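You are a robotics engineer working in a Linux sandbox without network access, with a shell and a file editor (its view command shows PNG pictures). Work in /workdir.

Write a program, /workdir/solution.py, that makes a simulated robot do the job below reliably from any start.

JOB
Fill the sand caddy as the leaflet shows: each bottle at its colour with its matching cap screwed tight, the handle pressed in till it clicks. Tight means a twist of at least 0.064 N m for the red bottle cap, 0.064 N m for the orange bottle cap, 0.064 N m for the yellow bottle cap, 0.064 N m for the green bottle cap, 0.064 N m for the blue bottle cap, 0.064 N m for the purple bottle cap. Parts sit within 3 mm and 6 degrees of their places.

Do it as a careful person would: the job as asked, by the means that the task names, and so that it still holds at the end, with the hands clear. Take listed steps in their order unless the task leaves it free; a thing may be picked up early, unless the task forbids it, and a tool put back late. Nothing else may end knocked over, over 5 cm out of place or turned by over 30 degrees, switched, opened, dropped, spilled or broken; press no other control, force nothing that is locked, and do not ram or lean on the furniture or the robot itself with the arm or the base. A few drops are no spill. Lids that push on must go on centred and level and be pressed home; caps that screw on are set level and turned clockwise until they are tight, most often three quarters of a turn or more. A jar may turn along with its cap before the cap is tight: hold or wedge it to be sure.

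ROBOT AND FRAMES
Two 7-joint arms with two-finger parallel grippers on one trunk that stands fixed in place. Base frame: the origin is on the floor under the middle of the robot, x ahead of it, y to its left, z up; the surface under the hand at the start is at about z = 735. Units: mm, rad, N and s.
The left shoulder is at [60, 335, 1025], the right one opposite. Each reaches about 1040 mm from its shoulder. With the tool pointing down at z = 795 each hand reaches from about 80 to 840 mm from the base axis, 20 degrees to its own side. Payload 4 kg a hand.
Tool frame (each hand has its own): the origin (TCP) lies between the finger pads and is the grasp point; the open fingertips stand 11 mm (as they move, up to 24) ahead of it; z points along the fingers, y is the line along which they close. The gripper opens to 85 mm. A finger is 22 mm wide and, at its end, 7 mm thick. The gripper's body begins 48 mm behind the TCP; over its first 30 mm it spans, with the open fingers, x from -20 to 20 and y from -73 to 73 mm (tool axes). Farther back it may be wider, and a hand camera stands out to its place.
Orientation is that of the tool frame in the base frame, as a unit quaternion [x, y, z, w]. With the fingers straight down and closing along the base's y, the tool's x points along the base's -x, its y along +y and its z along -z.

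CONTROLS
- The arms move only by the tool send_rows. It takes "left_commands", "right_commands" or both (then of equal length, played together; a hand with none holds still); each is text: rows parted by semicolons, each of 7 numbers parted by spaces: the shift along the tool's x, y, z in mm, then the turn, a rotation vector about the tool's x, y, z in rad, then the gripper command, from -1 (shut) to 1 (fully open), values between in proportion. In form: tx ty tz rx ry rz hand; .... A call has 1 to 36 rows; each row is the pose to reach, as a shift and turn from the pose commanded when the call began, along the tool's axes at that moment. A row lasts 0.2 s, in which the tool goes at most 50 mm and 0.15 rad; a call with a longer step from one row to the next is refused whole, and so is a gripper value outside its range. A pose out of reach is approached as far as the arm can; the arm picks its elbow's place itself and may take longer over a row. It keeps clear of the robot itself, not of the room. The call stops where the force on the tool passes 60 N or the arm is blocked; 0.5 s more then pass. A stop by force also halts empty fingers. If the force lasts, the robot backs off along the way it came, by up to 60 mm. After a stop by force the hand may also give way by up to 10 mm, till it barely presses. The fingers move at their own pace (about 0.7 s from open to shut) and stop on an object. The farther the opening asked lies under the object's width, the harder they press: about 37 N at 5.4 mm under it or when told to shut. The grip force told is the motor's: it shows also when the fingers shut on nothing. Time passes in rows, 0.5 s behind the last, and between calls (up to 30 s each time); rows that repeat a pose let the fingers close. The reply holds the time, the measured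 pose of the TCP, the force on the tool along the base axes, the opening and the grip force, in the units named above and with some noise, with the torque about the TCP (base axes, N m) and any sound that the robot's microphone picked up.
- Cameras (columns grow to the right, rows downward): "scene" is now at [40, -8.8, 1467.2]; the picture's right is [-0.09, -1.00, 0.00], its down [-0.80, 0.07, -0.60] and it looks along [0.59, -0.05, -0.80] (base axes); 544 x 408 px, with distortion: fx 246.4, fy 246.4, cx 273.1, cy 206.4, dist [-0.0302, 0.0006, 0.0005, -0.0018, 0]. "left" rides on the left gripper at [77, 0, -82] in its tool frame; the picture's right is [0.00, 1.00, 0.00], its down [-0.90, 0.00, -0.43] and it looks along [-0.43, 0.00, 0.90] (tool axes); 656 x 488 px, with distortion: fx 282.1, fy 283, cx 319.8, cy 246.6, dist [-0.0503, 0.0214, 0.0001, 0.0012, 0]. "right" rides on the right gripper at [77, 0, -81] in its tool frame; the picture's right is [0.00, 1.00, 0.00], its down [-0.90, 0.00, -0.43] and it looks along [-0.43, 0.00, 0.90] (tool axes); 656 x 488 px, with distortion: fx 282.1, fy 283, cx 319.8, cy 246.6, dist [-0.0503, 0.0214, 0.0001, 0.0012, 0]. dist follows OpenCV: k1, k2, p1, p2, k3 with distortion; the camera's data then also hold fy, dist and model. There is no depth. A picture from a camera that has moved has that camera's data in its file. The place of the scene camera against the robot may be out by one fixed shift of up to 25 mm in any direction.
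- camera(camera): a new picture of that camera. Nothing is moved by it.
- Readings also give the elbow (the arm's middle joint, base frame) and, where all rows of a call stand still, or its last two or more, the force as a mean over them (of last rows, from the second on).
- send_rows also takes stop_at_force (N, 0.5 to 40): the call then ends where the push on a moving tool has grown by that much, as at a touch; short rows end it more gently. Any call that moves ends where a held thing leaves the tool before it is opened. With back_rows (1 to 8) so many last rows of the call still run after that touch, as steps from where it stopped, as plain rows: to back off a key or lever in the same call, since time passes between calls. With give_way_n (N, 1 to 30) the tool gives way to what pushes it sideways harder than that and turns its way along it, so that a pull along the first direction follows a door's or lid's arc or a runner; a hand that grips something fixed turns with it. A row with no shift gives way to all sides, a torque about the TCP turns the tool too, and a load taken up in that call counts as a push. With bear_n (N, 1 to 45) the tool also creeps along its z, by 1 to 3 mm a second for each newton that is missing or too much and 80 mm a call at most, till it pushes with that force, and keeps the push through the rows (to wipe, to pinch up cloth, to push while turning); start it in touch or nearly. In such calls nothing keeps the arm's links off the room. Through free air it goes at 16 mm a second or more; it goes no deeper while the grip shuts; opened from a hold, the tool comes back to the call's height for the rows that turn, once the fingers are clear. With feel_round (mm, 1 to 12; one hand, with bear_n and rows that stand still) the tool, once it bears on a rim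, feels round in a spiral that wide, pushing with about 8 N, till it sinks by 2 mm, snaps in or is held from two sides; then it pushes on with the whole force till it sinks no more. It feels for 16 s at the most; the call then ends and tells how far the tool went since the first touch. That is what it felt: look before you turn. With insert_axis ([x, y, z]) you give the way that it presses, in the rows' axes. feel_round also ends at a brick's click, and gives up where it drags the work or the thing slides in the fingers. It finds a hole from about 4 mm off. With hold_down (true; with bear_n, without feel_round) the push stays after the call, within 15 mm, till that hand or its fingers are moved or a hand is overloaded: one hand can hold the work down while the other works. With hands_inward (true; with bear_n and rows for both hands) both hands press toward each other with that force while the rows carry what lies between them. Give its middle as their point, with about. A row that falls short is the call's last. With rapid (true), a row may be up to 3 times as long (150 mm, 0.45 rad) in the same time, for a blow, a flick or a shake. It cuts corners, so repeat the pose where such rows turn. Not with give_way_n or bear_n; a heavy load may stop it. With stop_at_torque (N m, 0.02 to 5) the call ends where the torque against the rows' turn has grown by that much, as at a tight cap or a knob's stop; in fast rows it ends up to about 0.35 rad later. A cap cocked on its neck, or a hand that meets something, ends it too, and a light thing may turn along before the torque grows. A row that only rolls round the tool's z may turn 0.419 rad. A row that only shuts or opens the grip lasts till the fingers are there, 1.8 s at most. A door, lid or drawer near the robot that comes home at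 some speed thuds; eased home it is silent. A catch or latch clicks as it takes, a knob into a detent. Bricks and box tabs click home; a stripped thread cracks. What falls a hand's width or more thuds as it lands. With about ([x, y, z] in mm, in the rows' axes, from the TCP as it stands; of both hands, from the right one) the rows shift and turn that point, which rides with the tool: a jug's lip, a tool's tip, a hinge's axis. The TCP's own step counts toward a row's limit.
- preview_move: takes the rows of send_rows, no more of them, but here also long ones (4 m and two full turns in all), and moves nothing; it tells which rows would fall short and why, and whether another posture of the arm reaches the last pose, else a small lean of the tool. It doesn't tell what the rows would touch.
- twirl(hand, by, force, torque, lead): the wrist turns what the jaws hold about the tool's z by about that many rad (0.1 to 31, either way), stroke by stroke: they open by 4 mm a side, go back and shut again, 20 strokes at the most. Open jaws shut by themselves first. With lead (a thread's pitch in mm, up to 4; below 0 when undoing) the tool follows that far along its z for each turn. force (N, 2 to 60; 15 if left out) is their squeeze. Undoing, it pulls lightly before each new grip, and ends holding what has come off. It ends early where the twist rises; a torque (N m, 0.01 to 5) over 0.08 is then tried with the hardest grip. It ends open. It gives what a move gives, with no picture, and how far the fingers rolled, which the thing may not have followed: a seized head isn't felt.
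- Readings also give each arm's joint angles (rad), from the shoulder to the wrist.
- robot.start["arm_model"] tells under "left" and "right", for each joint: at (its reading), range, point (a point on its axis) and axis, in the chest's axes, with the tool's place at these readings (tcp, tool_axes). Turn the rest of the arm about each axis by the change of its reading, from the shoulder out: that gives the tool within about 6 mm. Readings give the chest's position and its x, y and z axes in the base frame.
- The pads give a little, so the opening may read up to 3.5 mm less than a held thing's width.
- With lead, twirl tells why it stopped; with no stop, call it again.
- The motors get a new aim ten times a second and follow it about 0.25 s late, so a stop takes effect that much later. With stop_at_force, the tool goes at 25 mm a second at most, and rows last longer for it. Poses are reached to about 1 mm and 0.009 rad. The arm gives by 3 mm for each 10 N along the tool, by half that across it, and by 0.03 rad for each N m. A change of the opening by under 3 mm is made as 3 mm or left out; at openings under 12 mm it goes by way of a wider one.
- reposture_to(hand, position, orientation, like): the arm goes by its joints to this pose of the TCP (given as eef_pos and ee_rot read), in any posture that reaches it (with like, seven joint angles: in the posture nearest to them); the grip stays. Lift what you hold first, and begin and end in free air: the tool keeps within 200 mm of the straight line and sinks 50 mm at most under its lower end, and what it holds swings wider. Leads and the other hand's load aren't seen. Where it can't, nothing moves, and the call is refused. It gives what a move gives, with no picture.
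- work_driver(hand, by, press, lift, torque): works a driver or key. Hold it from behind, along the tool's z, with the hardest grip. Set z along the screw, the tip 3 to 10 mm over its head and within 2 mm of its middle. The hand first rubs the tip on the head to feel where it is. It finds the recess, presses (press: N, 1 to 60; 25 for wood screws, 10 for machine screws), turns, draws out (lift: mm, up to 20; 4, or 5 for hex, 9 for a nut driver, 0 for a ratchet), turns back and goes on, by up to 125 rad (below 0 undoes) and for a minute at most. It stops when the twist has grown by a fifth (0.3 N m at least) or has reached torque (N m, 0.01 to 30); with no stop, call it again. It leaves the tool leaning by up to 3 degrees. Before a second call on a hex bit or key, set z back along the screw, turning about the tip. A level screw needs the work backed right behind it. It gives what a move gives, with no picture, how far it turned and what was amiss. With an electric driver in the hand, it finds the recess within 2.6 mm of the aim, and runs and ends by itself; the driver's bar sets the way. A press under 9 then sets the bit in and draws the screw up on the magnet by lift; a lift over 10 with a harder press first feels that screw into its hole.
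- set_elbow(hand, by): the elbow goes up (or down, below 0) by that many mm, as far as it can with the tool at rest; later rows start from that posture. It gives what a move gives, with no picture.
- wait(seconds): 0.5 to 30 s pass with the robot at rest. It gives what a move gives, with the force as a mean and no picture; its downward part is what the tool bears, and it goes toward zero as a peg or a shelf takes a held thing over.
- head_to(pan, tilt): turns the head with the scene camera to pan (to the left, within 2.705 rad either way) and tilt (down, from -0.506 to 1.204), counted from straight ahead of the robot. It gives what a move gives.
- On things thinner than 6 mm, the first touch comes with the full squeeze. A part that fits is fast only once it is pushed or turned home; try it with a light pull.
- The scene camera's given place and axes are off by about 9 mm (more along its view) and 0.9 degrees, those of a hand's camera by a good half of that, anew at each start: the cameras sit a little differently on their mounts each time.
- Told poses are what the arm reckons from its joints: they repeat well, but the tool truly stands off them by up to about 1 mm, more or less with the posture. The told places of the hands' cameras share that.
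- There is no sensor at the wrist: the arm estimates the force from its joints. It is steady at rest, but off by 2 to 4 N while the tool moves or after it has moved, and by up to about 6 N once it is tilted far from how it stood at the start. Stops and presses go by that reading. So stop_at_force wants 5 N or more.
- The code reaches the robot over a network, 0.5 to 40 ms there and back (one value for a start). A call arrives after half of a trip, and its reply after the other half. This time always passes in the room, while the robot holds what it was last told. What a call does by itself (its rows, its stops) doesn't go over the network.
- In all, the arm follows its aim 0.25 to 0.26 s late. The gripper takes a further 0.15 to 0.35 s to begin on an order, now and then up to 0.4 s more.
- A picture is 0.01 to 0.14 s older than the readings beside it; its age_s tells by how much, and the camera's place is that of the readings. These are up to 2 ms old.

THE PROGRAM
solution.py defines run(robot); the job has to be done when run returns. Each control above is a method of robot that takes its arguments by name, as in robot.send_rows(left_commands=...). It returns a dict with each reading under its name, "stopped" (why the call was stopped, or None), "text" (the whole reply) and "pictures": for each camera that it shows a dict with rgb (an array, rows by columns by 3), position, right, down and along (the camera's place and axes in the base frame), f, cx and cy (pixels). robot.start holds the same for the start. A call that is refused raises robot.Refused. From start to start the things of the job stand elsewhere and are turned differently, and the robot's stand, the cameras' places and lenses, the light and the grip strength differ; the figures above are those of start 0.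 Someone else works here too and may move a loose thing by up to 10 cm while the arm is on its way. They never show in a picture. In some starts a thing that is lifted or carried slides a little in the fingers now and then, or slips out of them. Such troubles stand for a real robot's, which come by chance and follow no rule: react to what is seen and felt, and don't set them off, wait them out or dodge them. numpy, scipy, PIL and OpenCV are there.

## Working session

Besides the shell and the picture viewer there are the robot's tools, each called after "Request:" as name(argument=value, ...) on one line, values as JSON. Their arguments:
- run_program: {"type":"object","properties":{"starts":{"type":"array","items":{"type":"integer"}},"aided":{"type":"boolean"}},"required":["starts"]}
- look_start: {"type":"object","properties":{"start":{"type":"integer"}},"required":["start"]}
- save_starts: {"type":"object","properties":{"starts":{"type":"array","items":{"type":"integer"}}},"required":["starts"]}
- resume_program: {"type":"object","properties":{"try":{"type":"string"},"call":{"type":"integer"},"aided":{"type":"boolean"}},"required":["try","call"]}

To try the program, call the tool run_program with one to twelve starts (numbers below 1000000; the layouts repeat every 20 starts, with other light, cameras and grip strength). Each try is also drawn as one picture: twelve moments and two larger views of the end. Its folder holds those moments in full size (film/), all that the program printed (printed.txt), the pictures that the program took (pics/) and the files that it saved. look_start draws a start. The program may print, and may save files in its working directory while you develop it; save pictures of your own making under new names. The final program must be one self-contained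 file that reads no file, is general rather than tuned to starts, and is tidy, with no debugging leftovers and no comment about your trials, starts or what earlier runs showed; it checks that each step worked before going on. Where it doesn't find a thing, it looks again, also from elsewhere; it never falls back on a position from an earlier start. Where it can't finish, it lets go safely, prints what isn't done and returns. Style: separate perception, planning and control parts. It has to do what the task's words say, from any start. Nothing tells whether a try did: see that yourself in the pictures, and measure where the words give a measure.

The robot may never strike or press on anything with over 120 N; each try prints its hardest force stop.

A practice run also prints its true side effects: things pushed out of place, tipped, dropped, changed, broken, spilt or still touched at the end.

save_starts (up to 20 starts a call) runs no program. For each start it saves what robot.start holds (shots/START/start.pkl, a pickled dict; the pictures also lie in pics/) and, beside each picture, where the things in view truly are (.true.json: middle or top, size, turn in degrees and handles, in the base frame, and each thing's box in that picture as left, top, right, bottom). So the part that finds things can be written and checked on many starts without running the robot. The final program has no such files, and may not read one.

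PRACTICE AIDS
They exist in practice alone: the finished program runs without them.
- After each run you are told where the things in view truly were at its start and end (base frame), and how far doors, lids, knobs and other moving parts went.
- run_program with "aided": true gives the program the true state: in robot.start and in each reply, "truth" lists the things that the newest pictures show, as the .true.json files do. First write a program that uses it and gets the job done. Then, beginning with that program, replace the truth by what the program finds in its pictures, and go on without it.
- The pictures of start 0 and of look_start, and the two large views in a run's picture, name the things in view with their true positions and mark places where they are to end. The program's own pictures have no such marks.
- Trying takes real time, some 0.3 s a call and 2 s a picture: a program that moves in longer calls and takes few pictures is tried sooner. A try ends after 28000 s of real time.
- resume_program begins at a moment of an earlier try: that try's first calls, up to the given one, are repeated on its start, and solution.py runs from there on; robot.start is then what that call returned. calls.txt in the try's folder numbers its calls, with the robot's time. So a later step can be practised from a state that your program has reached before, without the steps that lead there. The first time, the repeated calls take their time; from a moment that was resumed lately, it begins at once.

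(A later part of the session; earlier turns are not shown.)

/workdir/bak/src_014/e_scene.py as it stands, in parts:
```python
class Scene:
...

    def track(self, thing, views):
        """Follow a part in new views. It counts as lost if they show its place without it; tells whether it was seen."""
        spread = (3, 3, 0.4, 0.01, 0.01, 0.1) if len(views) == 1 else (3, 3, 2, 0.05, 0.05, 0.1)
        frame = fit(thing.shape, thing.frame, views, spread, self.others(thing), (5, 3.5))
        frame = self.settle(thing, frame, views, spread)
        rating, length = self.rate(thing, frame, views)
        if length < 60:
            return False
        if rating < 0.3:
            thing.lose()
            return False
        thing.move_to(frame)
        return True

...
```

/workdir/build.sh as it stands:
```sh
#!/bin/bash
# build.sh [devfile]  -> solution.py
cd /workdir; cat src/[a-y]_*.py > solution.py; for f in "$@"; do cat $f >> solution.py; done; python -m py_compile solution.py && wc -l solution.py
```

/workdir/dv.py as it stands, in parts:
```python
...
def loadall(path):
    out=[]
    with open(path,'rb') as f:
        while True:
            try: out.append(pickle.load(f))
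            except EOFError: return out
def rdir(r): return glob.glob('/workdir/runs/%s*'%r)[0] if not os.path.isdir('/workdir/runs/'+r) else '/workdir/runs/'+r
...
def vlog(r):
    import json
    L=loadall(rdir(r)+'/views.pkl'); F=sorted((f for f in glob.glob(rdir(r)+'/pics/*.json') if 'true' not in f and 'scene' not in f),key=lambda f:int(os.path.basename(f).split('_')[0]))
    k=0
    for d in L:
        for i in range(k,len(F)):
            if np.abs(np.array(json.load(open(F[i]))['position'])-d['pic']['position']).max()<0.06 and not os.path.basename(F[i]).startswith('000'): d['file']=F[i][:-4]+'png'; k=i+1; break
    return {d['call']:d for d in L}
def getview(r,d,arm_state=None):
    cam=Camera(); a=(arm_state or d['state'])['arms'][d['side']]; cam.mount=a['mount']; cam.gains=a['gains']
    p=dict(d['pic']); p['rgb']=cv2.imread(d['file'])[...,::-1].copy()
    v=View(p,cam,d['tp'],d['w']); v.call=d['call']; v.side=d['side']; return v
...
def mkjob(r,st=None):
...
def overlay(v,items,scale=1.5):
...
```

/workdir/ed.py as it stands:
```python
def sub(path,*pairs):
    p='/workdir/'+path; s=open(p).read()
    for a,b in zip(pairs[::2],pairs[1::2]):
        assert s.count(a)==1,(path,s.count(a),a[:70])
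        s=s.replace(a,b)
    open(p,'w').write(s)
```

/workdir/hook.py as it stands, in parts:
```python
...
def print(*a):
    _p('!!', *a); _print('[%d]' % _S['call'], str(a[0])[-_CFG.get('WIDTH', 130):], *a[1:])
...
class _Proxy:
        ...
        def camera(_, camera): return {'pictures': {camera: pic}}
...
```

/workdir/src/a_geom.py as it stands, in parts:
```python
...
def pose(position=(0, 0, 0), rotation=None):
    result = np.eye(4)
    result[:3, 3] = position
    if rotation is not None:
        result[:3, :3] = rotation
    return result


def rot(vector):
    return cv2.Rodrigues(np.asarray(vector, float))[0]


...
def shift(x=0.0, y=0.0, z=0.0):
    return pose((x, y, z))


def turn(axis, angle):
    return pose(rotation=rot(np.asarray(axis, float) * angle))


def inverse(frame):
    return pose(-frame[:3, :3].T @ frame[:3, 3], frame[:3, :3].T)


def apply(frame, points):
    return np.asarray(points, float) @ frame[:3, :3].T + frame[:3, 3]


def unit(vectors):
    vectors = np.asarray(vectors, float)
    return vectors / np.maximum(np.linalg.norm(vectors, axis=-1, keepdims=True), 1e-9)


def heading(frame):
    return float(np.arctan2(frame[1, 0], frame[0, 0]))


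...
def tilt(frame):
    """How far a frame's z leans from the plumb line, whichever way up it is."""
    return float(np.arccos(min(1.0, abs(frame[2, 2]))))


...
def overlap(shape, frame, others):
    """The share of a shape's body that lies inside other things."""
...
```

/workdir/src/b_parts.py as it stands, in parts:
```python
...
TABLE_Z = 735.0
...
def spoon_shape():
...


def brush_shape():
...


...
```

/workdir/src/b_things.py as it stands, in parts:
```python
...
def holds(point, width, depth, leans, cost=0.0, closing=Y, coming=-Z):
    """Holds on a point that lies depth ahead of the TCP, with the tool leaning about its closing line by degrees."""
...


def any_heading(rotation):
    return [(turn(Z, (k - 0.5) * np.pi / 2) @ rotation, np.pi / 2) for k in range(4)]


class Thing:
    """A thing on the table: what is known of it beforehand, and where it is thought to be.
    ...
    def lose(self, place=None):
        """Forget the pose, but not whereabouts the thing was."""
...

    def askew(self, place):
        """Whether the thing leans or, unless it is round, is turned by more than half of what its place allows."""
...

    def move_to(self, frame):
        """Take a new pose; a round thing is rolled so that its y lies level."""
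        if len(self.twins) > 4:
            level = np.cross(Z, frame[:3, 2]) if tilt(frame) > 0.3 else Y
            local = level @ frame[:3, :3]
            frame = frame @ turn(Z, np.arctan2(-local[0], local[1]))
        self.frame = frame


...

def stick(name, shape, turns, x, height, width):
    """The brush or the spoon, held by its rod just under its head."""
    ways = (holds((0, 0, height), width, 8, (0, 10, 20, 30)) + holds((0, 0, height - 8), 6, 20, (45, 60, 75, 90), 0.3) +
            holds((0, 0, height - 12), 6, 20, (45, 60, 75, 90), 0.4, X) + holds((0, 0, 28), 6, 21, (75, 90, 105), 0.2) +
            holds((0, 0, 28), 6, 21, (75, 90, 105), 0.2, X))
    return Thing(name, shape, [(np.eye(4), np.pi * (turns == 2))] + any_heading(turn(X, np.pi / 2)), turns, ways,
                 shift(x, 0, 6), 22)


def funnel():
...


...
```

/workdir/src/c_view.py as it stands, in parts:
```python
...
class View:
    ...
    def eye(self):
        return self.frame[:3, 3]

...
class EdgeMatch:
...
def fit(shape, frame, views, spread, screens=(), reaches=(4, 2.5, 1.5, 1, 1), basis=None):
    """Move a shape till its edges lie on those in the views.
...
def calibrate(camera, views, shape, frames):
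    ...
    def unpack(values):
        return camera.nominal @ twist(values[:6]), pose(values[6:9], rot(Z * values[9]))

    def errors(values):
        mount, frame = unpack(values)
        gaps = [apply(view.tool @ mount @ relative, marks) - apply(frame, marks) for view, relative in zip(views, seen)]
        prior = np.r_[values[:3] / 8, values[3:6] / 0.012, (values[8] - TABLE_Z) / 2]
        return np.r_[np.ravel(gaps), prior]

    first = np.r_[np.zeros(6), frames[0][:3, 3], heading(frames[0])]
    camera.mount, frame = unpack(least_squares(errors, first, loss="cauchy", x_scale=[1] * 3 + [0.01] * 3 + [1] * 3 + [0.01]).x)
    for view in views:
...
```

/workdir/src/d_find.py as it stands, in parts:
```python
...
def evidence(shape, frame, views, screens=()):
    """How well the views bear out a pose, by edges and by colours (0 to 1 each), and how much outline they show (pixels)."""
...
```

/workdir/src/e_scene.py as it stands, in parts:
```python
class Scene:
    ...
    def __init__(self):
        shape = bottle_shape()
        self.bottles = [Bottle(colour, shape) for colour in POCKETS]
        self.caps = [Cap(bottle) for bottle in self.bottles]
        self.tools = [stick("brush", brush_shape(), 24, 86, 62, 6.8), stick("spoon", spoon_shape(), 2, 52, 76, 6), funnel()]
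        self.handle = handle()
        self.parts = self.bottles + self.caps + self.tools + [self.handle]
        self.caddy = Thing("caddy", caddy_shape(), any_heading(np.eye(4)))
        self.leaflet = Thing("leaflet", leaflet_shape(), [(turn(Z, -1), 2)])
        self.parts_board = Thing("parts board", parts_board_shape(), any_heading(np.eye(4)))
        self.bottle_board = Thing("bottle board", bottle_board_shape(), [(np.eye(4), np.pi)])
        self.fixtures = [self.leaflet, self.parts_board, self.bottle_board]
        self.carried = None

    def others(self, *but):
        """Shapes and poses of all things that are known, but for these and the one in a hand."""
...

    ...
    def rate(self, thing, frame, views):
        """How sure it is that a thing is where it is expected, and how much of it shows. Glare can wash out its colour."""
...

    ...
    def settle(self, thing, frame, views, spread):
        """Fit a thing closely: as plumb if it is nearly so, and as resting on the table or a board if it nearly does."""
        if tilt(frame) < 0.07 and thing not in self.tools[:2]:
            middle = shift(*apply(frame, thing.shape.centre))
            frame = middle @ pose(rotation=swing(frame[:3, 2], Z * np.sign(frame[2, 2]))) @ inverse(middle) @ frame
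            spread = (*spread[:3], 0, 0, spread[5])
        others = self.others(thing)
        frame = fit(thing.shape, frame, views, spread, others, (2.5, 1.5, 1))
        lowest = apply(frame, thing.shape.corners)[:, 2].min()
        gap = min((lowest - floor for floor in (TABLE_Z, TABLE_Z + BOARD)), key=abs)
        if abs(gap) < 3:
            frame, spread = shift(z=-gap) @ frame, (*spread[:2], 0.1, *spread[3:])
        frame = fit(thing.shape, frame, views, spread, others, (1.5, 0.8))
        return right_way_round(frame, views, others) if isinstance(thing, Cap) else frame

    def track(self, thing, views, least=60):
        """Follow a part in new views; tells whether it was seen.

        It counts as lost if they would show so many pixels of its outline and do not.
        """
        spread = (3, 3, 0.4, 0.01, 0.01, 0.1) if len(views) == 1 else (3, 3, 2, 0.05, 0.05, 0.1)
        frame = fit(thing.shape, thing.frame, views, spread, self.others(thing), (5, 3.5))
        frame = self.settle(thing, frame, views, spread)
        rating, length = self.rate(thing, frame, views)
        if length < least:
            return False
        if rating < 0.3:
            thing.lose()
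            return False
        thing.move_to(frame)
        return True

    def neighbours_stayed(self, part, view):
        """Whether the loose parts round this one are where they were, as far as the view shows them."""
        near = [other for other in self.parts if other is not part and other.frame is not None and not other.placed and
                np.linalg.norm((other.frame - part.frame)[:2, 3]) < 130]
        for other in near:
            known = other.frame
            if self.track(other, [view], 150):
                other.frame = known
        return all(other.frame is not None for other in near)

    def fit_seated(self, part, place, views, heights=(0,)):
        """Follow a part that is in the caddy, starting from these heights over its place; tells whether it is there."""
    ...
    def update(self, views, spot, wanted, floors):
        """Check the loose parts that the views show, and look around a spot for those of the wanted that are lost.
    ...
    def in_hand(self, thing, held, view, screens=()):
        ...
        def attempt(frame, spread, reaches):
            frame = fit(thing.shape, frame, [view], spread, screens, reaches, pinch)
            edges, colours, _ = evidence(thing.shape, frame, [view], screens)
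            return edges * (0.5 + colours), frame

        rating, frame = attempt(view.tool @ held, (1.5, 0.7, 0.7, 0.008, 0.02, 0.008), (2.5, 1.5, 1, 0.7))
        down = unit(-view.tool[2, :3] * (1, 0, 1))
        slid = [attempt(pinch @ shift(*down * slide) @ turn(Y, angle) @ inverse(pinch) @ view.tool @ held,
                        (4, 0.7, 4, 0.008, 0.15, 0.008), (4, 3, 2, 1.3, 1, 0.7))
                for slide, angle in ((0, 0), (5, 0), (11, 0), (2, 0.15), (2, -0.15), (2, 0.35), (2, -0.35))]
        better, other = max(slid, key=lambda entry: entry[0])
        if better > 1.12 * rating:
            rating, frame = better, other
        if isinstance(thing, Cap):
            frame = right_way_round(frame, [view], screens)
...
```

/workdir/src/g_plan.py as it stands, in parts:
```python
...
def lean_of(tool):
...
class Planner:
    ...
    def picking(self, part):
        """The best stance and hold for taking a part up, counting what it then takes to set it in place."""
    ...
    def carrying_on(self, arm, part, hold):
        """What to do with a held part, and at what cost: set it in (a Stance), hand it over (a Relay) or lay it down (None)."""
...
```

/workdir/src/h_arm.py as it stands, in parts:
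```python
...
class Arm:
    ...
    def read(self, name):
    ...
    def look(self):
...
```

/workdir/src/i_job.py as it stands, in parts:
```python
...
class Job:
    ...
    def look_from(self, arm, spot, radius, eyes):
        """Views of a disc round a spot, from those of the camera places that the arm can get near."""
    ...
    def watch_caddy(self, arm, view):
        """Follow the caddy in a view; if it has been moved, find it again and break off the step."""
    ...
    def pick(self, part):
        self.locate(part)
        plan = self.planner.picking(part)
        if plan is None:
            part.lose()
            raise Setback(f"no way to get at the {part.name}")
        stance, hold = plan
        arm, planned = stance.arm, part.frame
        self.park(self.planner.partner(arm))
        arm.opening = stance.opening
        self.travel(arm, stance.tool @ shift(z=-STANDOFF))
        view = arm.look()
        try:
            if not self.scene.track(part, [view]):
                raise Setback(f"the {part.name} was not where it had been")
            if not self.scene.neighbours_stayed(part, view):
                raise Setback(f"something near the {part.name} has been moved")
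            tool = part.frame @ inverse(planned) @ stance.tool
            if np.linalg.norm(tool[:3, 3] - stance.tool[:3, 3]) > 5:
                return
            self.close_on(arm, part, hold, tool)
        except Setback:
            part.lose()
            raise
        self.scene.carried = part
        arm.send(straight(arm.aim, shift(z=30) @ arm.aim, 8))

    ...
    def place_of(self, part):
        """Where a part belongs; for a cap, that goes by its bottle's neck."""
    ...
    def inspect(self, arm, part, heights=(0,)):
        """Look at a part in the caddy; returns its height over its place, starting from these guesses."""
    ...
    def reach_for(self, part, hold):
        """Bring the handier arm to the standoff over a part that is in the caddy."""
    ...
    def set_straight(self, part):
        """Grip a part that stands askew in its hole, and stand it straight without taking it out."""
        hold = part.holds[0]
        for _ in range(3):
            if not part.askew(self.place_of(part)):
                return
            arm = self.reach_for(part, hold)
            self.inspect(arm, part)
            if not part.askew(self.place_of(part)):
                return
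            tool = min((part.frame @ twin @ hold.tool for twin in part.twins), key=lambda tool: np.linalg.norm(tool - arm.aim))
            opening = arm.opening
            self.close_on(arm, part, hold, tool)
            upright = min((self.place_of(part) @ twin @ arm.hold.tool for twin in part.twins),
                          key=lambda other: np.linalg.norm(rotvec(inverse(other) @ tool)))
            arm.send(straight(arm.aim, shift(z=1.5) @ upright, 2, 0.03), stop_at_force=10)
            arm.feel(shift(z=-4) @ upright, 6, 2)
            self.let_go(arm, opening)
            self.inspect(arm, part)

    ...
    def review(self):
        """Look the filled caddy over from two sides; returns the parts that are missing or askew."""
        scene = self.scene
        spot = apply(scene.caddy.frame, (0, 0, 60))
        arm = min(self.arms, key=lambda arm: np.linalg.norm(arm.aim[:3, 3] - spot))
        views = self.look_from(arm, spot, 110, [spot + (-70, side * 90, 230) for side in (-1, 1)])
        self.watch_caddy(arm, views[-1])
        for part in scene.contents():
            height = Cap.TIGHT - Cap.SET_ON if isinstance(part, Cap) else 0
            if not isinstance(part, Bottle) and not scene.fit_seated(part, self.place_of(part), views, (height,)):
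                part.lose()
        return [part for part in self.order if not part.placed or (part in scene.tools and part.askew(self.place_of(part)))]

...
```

```bash
cd /workdir && python - <<'E'
from ed import sub
sub('src/e_scene.py','''            edges, colours, _ = evidence(thing.shape, frame, [view], screens)
            return edges * (0.5 + colours), frame

        rating, frame = attempt(view.tool @ held, (1.5, 0.7, 0.7, 0.008, 0.02, 0.008), (2.5, 1.5, 1, 0.7))
        down = unit(-view.tool[2, :3] * (1, 0, 1))
        slid = [attempt(pinch @ shift(*down * slide) @ turn(Y, angle) @ inverse(pinch) @ view.tool @ held,
                        (4, 0.7, 4, 0.008, 0.15, 0.008), (4, 3, 2, 1.3, 1, 0.7))
                for slide, angle in ((0, 0), (5, 0), (11, 0), (2, 0.15), (2, -0.15), (2, 0.35), (2, -0.35))]
        better, other = max(slid, key=lambda entry: entry[0])
        if better > 1.12 * rating:
            rating, frame = better, other
''','''            return evidence(thing.shape, frame, [view], screens)[0], frame

        rating, frame = attempt(view.tool @ held, (1.5, 0.7, 0.7, 0.008, 0.02, 0.008), (2.5, 1.5, 1, 0.7))
        down = unit(-view.tool[2, :3] * (1, 0, 1))
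        slides = [(slide, 0) for slide in (0, 5, 10, 15)], (1.5, 0.7, 4, 0.008, 0.02, 0.008), 1.08
        swings = [(2, angle) for angle in (0, 0.15, -0.15, 0.35, -0.35)], (4, 0.7, 4, 0.008, 0.15, 0.008), 1.25
        for guesses, spread, margin in (slides, swings):
            starts = [pinch @ shift(*down * slide) @ turn(Y, angle) @ inverse(pinch) @ view.tool @ held for slide, angle in guesses]
            better, other = max((attempt(start, spread, (4, 3, 2, 1.3, 1, 0.7)) for start in starts), key=lambda entry: entry[0])
            if better > margin * rating:
                rating, frame = better, other
''','''        if abs(gap) < 3:
''','''        if abs(gap) < 3 and overlap(thing.shape, shift(z=-gap) @ frame, others) < 0.03:
''')
sub('src/c_view.py','''pose(values[6:9], rot(Z * values[9]))''','''pose((*values[6:8], TABLE_Z), rot(Z * values[8]))''',
'''        prior = np.r_[values[:3] / 8, values[3:6] / 0.012, (values[8] - TABLE_Z) / 2]
        return np.r_[np.ravel(gaps), prior]

    first = np.r_[np.zeros(6), frames[0][:3, 3], heading(frames[0])]
    camera.mount, frame = unpack(least_squares(errors, first, loss="cauchy", x_scale=[1] * 3 + [0.01] * 3 + [1] * 3 + [0.01]).x)''',
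'''        return np.r_[np.ravel(gaps), values[:3] / 8, values[3:6] / 0.012]

    first = np.r_[np.zeros(6), frames[0][:2, 3], heading(frames[0])]
    camera.mount, frame = unpack(least_squares(errors, first, loss="cauchy", x_scale=[1] * 3 + [0.01] * 3 + [1] * 2 + [0.01]).x)''')
sub('src/b_things.py','''def stick(name, shape, turns, x, height, width):
    """The brush or the spoon, held by its rod just under its head."""
    ways = (holds((0, 0, height), width, 8, (0, 10, 20, 30)) + holds((0, 0, height - 8), 6, 20, (45, 60, 75, 90), 0.3) +
            holds((0, 0, height - 12), 6, 20, (45, 60, 75, 90), 0.4, X) + holds((0, 0, 28), 6, 21, (75, 90, 105), 0.2) +
            holds((0, 0, 28), 6, 21, (75, 90, 105), 0.2, X))
    return Thing(name, shape, [(np.eye(4), np.pi * (turns == 2))] + any_heading(turn(X, np.pi / 2)), turns, ways,
                 shift(x, 0, 6), 22)
''','''def rod_holds(closing):
    """Holds with the very fingertips on the rod of the brush or the spoon, which also serve where it lies flat."""
    return (holds((0, 0, 60), 6, 22.5, (45, 60, 75, 90), 0.4, closing) +
            holds((0, 0, 28), 6, 22.5, (60, 75, 90, 105), 0.2, closing))


def brush():
    ways = holds((0, 0, 62), 6.8, 8, (0, 10, 20, 30)) + rod_holds(Y)
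    return Thing("brush", brush_shape(), [(np.eye(4), 0)] + any_heading(turn(X, np.pi / 2)), 24, ways, shift(86, 0, 6), 22)


def spoon():
    ways = holds((0, 0, 76), 6, 8, (0, 10, 20, 30)) + holds((0, 0, 87), 17.4, 14, (0, 10, 20, 30), 0.4, X)
    return Thing("spoon", spoon_shape(), [(np.eye(4), np.pi)] + any_heading(turn(X, np.pi / 2)), 2,
                 ways + rod_holds(X) + rod_holds(Y), shift(52, 0, 6), 22)
''')
sub('src/e_scene.py','''[stick("brush", brush_shape(), 24, 86, 62, 6.8), stick("spoon", spoon_shape(), 2, 52, 76, 6), funnel()]''','''[brush(), spoon(), funnel()]''')
E
cat > q1.py <<'E'
exec(open('dv.py').read())
for r,c0 in (('016_start71',366),('016_start78',445)):
    S=loadall(rdir(r)+'/states.pkl')
    for st in [s for s in S if s['call']>=c0][:2]+[S[-1]]:
        j=mkjob(r,st); s=j.by['spoon']
        if s.frame is None:
            V=vlog(r); d=[d for k,d in V.items() if k<=st['call']][-5:]; j.scene.update([getview(r,x) for x in d],np.array([*s.last_place[:2],770]),[s],(735,744))
        t0=time.time(); p=j.planner.picking(s)
        print(r,st['call'],apply(s.frame,s.shape.centre),'tilt %.0f'%np.degrees(tilt(s.frame)),'%.1fs'%(time.time()-t0))
        if p:
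            stn,h=p; c,step=j.planner.carrying_on(stn.arm,s,h)
            print('   ',stn.arm.side,stn.tool[:3,3],'lean %.0f'%np.degrees(lean_of(stn.tool)),'cost %.2f'%stn.cost,'hold',h.tool[:3,3],h.width,'onward %.2f'%c,type(step).__name__)
E
OMP_NUM_THREADS=1 python q1.py
```

```text
016_start71 366 [ 770.32 -350.14  794.49] tilt 0 0.3s
    right [ 768.29 -350.19  844.82] lean 10 cost 0.60 hold [  0.    -2.43 100.79] 17.4 onward 0.74 Stance
016_start71 393 [447.38  77.57 738.21] tilt 90 0.1s
016_start71 516 [447.31  77.48 738.3 ] tilt 90 0.1s
016_start78 445 [ 770.46 -300.49  798.17] tilt 1 0.0s
    right [ 768.58 -301.03  848.49] lean 9 cost 0.60 hold [  0.    -2.43 100.79] 17.4 onward 0.68 Stance
016_start78 472 [ 455.28 -158.04  738.88] tilt 89 0.5s
    right [ 439.4  -142.38  761.56] lean 4 cost 0.39 hold [  0.  -22.5  28. ] 6 onward 1.01 Relay
016_start78 600 [ 455.01 -158.09  739.12] tilt 89 0.1s
```

```bash
cd /workdir && python - <<'E'
from ed import sub
sub('src/b_things.py','''def spoon():
    ways = holds((0, 0, 76), 6, 8, (0, 10, 20, 30)) + holds((0, 0, 87), 17.4, 14, (0, 10, 20, 30), 0.4, X)
    return Thing("spoon", spoon_shape(), [(np.eye(4), np.pi)] + any_heading(turn(X, np.pi / 2)), 2,
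                 ways + rod_holds(X) + rod_holds(Y), shift(52, 0, 6), 22)
''','''class Spoon(Thing):
    def __init__(self):
        ways = holds((0, 0, 76), 6, 8, (0, 10, 20, 30)) + holds((0, 0, 87), 17.4, 14, (0, 10, 20, 30), 0.4, X)
        super().__init__("spoon", spoon_shape(), [(np.eye(4), np.pi)] + any_heading(turn(X, np.pi / 2)), 2,
                         ways + rod_holds(X) + rod_holds(Y), shift(52, 0, 6), 22)

    def move_to(self, frame):
        """Take a new pose; where the spoon lies, its bowl lies flat."""
        self.frame = levelled(frame) @ turn(Z, np.pi / 2) if tilt(frame) > 1.2 else frame
''','''        if len(self.twins) > 4:
            level = np.cross(Z, frame[:3, 2]) if tilt(frame) > 0.3 else Y
            local = level @ frame[:3, :3]
            frame = frame @ turn(Z, np.arctan2(-local[0], local[1]))
        self.frame = frame
''','''        self.frame = levelled(frame) if len(self.twins) > 4 else frame
''','''def any_heading(rotation):''','''def levelled(frame):
    """The pose rolled about its own z so that its y lies level."""
    x, y, _ = (np.cross(Z, frame[:3, 2]) if tilt(frame) > 0.3 else Y) @ frame[:3, :3]
    return frame @ turn(Z, np.arctan2(-x, y))


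def any_heading(rotation):''','''    return (holds((0, 0, 60), 6, 22.5, (45, 60, 75, 90), 0.4, closing) +
            holds((0, 0, 28), 6, 22.5, (60, 75, 90, 105), 0.2, closing))
''','''    return (holds((0, 0, 60), 6, 22.5, (45, 60, 75, 90), 0.4, closing) +
            holds((0, 0, 28), 6, 22.5, (60, 75, 90, 105), 0.2, closing) + holds((0, 0, 28), 6, 23.5, (90,), 1.2, closing))
''')
sub('src/e_scene.py','spoon(), funnel()]','Spoon(), funnel()]')
E
OMP_NUM_THREADS=1 python q1.py; grep -B12 -A12 "something near" runs/016_start67/log.txt | cut -c1-150 | head -50;  grep -B8 -A6 "missed the yellow" runs/016_start68/log.txt | cut -c1-150; grep -B4 -A12 "did not get a hold" runs/016_start71/log.txt | cut -c1-170
```

```text
016_start71 366 [ 770.32 -350.14  794.49] tilt 0 0.2s
    right [ 768.29 -350.19  844.82] lean 10 cost 0.60 hold [  0.    -2.43 100.79] 17.4 onward 0.74 Stance
016_start71 393 [447.38  77.57 738.21] tilt 90 1.8s
    left [434.78  58.95 760.71] lean 0 cost 0.70 hold [ 0.  22.5 28. ] 6 onward 1.04 Relay
016_start71 516 [447.31  77.48 738.3 ] tilt 90 1.7s
    left [434.76  58.91 760.87] lean 0 cost 0.70 hold [ 0.  22.5 28. ] 6 onward 1.04 Relay
016_start78 445 [ 770.46 -300.49  798.17] tilt 1 0.0s
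    right [ 768.58 -301.03  848.49] lean 9 cost 0.60 hold [  0.    -2.43 100.79] 17.4 onward 0.68 Stance
016_start78 472 [ 455.28 -158.04  738.88] tilt 89 0.2s
    right [ 440.52 -141.39  761.61] lean 1 cost 0.32 hold [  0.  -22.5  28. ] 6 onward 1.01 Relay
016_start78 600 [ 455.01 -158.09  739.12] tilt 89 0.3s
    right [ 440.38 -141.46  761.94] lean 1 cost 0.32 hold [  0.  -22.5  28. ] 6 onward 1.01 Relay
[ 120  265.3]    in_hand -> red bottle rating 0.91 moved [ 0.2  0.3 -0.4] turned [-0.1 -0.1  0. ]
[ 120  265.3]   line_up -> red bottle home [544.1 115.3 803.3] caddy [476.3  65.7 749. ] t0.0 h-106 err[-0.7 -0.3 -0. ] t0 h-106
[ 122  269.9]      ~ send_rows stopped in row 15 (left hand): touch 
[ 122  269.9]   feel -> short 5.9 f [-0.3 -1.7 -0.5]
[ 125  272.8]  inspect -> red bottle -0.09 [545.  114.8 779.7] t0.3 h163 err[ 0.  -1.2 -0.3] t0 h-106
[ 125  272.8] install orange bottle
[ 125  272.8]  pick orange bottle
[ 125  272.8]   picking -> (<left [494.9 294.  806. ] lean0 o52 c0.0> <hold [ 0.  0. 62.] lean0 w34>)
[ 127  274.7]   track -> orange bottle True [494.3 293.7 781.7] t0.0 h50 err[-0.7 -0.3 -0.3] t0 h140
[ 127  274.7]    track -> blue bottle False LOST true [492. 388. 782.]
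[ 127  274.7]    track -> purple bottle True [591.3 299.1 781.7] t0.0 h65 err[-0.7 -0.9 -0.3] t0 h65
[ 127  274.7]   neighbours_stayed -> lost (blue bottle)
[ 127  274.7] !! Trying to put in the orange bottle: something near the orange bottle has been moved.
[ 127  274.7] install orange bottle
[ 127  274.7]  pick orange bottle
[ 139  300.1]   survey -> [494.3 293.7 744. ] hints () cpu5.7
[ 139  300.1]   picking -> (<left [494.9 293.9 806. ] lean0 o52 c0.0> <hold [ 0.  0. 62.] lean0 w34>)
[ 141  307.1]   track -> orange bottle True [494.7 293.2 781.7] t0.0 h50 err[-0.3 -0.8 -0.3] t0 h140
[ 141  307.1]    track -> blue bottle False LOST true [492. 388. 782.]
[ 141  307.1]    track -> purple bottle True [591.8 298.5 781.7] t0.0 h64 err[-0.2 -1.5 -0.3] t0 h65
[ 141  307.1]   neighbours_stayed -> lost (blue bottle)
[ 141  307.1] !! Trying to put in the orange bottle: something near the orange bottle has been moved.
[ 141  307.1] install orange bottle
[ 141  307.1]  pick orange bottle
[ 152  330.3]   survey -> [494.7 293.2 744. ] hints () cpu6.3
[ 152  330.3]   picking -> (<left [495.1 293.8 806. ] lean0 o52 c0.0> <hold [ 0.  0. 62.] lean0 w34>)
[ 154  337.8]   track -> orange bottle True [494.6 293.4 781.8] t0.0 h49 err[-0.4 -0.6 -0.2] t0 h140
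[ 154  337.8]    track -> blue bottle False [492.8 387.6 781.7] t0.0 h6 err[ 0.8 -0.4 -0.3] t0 h97
[ 154  337.8]    track -> purple bottle True [591.6 298.9 781.7] t0.0 h65 err[-0.4 -1.1 -0.3] t0 h65
[ 154  337.8]   close_on left orange bottle <hold [ 0.  0. 62.] lean0 w34> [494.6 293.4 806. ]
[ 156  341.5]    feel -> short 0.3 f [-2.1  0.9  0.2]
[ 157  343.4]    grip -> width 33.8 force 37.5
[ 158  344.7]  set_in left <left [526.5  51.3 804. ] lean0 o52 c0.0>
[ 162  348.6]    in_hand -> orange bottle rating 0.79 moved [0.7 0.6 0.6] turned [ 0.  -0.2  0. ]
[ 195  478.4]    track -> purple cap False [ 580.9 -269.5  753. ] t0.0 h-0 err[-0.1  0.5 -0. ] t0 h-90
[ 195  478.4]    track -> brush True [ 669.7 -292.4  796.1] t1.1 h-0 err[-0.3 -2.4 -2.9] t0 h-90
[ 195  478.4]    track -> spoon True [ 669.5 -252.1  794.5] t1.2 h104 err[-0.5 -2.1 -2.5] t0 h-90
[ 195  478.4]    track -> funnel True [ 670.3 -194.8  776. ] t0.0 h0 err[ 0.3  0.2 -3. ] t0 h-90
[ 195  478.4]    track -> handle True [ 640.2 -348.6  754.1] t89.5 h7
[ 195  478.4]   close_on right yellow cap <hold [ 0.  0. 27.] lean0 w29> [ 607.3 -206.3  771. ]
[ 197  481.8]    feel -> short 0.6 f [-1.5  0.1 -1.6]
[ 198  483.4]    grip -> width 0.0 force 21.7
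[ 200  485.6] !! Trying to put in the yellow cap: the fingers missed the yellow cap.
[ 200  485.6] install yellow cap
[ 200  485.6]  pick yellow cap
[ 212  507.6]   survey -> [ 607.3 -206.3  744. ] hints () cpu3.0
[ 212  507.6]   picking -> (<right [ 561.6 -201.2  771. ] lean0 o46 c0.0> <hold [ 0.  0. 27.] lean0 w29>)
[ 215  514.7]   track -> yellow cap True [ 562.2 -201.3  753. ] t0.0 h0 err[0.2 0.7 0. ] t0 h-21
[ 215  514.7]    track -> green cap True [ 508.5 -210.2  753. ] t0.0 h0 err[ 0.5  0.8 -0. ] t0 h1
[  65  170.1]  survey -> [690.9 115.8 735. ] hints () cpu5.0
[  65  170.1]  slide_caddy
[  71  184.4]      ~ send_rows stopped in row 7 (right hand): touch 
[  71  184.4]   feel -> short 10.1 f [ 1.4 -0.3 -0.1]
[  73  186.1]  !! Trying to draw the caddy near: the fingers did not get a hold on the caddy.
[  73  186.1]  slide_caddy
[  81  199.5]   find_large -> caddy True [ 644.4 -127.1  749. ] t0.0 h-105 err[ 0.4 -0.1  0. ] t0 h-105
[  81  199.5]  !! Trying to draw the caddy near: the caddy was not where it had been.
[  81  199.5]  slide_caddy
[  87  211.3]   feel -> short 1.2 f [ 1.9 -1.1 -1. ]
[  88  213.2]   grip -> width 30.4 force 34.8
[ 103  241.0]  calibrate -> right [1.5 2.3 8.9] [-0.7 -0.1 -0.2] caddy [505.4 -67.7 749. ] t0.0 h-123 err[0.4 0.3 0. ] t0 h-122 cpu1.0
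[ 112  261.3]  calibrate -> left [-3.7 -1.4 -2.8] [-0.4 -0.1 -0.2] caddy [505.1 -68.1 749. ] t0.0 h-123 err[ 0.1 -0.1  0. ] t0 h-122
[ 112  261.3] take_stock -> 
      caddy          [505.1 -68.1 749. ] t0.0 h-123 err[ 0.1 -0.1  0. ] t0 h-122
      leaflet        [939.6 -77.7 876.8] t0.0 h2
      parts board    [ 694.2 -370.2  752. ] t0.0 h-0
```

```bash
cd /workdir && cat > q1.py <<'E'
exec(open('dv.py').read())
r='016_start67'; V=vlog(r); d=V[127]; j=mkjob(r,d['state']); v=getview(r,d); b=j.by['blue bottle']
print(evidence(b.shape,b.frame,[v],j.scene.others(b)))
cv2.imwrite('v/a.png',overlay(v,[(b.shape,b.frame)],1.3))
E
OMP_NUM_THREADS=1 python q1.py
```

```text
(np.float64(0.4162567021190014), np.float64(0.21381894603624554), np.float64(159.31831054850977))
```

View /workdir/v/a.png

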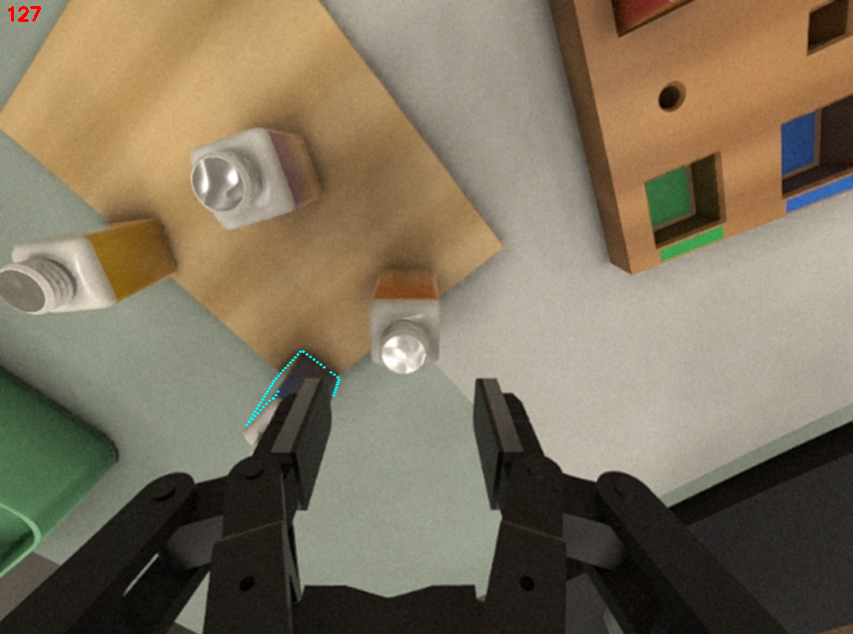

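```bash
cd /workdir && python - <<'E'
from ed import sub
sub('src/e_scene.py','''    def track(self, thing, views, least=60):
        """Follow a part in new views; tells whether it was seen.

        It counts as lost if they would show so many pixels of its outline and do not.
        """
''','''    def track(self, thing, views):
        """Follow a part in new views; tells whether it was seen. It counts as lost if they ought to show it and do not."""
''','''        if length < least:
''','''        if length < 60:
''','''            known = other.frame
            if self.track(other, [view], 150):
                other.frame = known
''','''            frame = fit(other.shape, other.frame, [view], (2, 2, 1, 0.02, 0.02, 0.05), self.others(other))
            rating, length = self.rate(other, frame, [view])
            if length > 150 and rating < 0.15:
                other.lose()
''','''        self.tools = [brush(), Spoon(), funnel()]
''','''        self.spoon = Spoon()
        self.tools = [brush(), self.spoon, funnel()]
''')
sub('src/i_job.py','''        view = arm.look()
        self.watch_caddy(arm, view)
        place = self.place_of(part)
        if not self.scene.fit_seated(part, place, [view], heights):
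''','''        views = [arm.look()]
        self.watch_caddy(arm, views[0])
        place = self.place_of(part)
        if part is self.scene.spoon:
            views += self.look_from(arm, apply(place, (0, 0, 80)), 10, [apply(place, (0, 0, 225))])
        if not self.scene.fit_seated(part, place, views, heights):
''','''            arm = self.reach_for(part, hold)
            self.inspect(arm, part)
            if not part.askew(self.place_of(part)):
                return
            tool = min(''','''            arm = self.reach_for(part, hold)
            self.watch_caddy(arm, arm.look())
            tool = min(''','''        """Look the filled caddy over from two sides; returns the parts that are missing or askew."""''',
'''        """Look the filled caddy over from above and from two sides; returns the parts that are missing or askew."""''',
'''        views = self.look_from(arm, spot, 110, [spot + (-70, side * 90, 230) for side in (-1, 1)])
''','''        eyes = [apply(self.place_of(scene.spoon), (0, 0, 260))] + [spot + (-70, side * 90, 230) for side in (-1, 1)]
        views = self.look_from(arm, spot, 110, eyes)
''')
E
cat > q1.py <<'E'
exec(open('dv.py').read())
# neighbour ratings: present vs displaced
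import itertools
P=[];A=[]
for r in ['016_start%d'%s for s in (64,67,68,73)]:
    for k,d in vlog(r).items():
        if d['stack'][-1]=='pick':
            j=mkjob(r,d['state']); v=getview(r,d); s=j.scene
            for o in s.parts:
                if o.frame is not None and not o.placed:
                    for L,off in ((P,shift()),(A,shift(25,18))):
                        f=fit(o.shape,off@o.frame,[v],(2,2,1,0.02,0.02,0.05),s.others(o)); ra,ln=s.rate(o,f,[v])
                        if ln>150 and np.linalg.norm((o.frame-v.tool)[:2,3])<130: L.append(ra)
print(len(P),np.percentile(P,[0,1,5,50]),len(A),np.percentile(A,[50,80,90,95,100]))
E
OMP_NUM_THREADS=1 python q1.py; ./build.sh hook.py
```

```text
194 [0.17 0.2  0.45 0.73] 188 [0.05 0.09 0.11 0.15 0.42]
2173 solution.py
```

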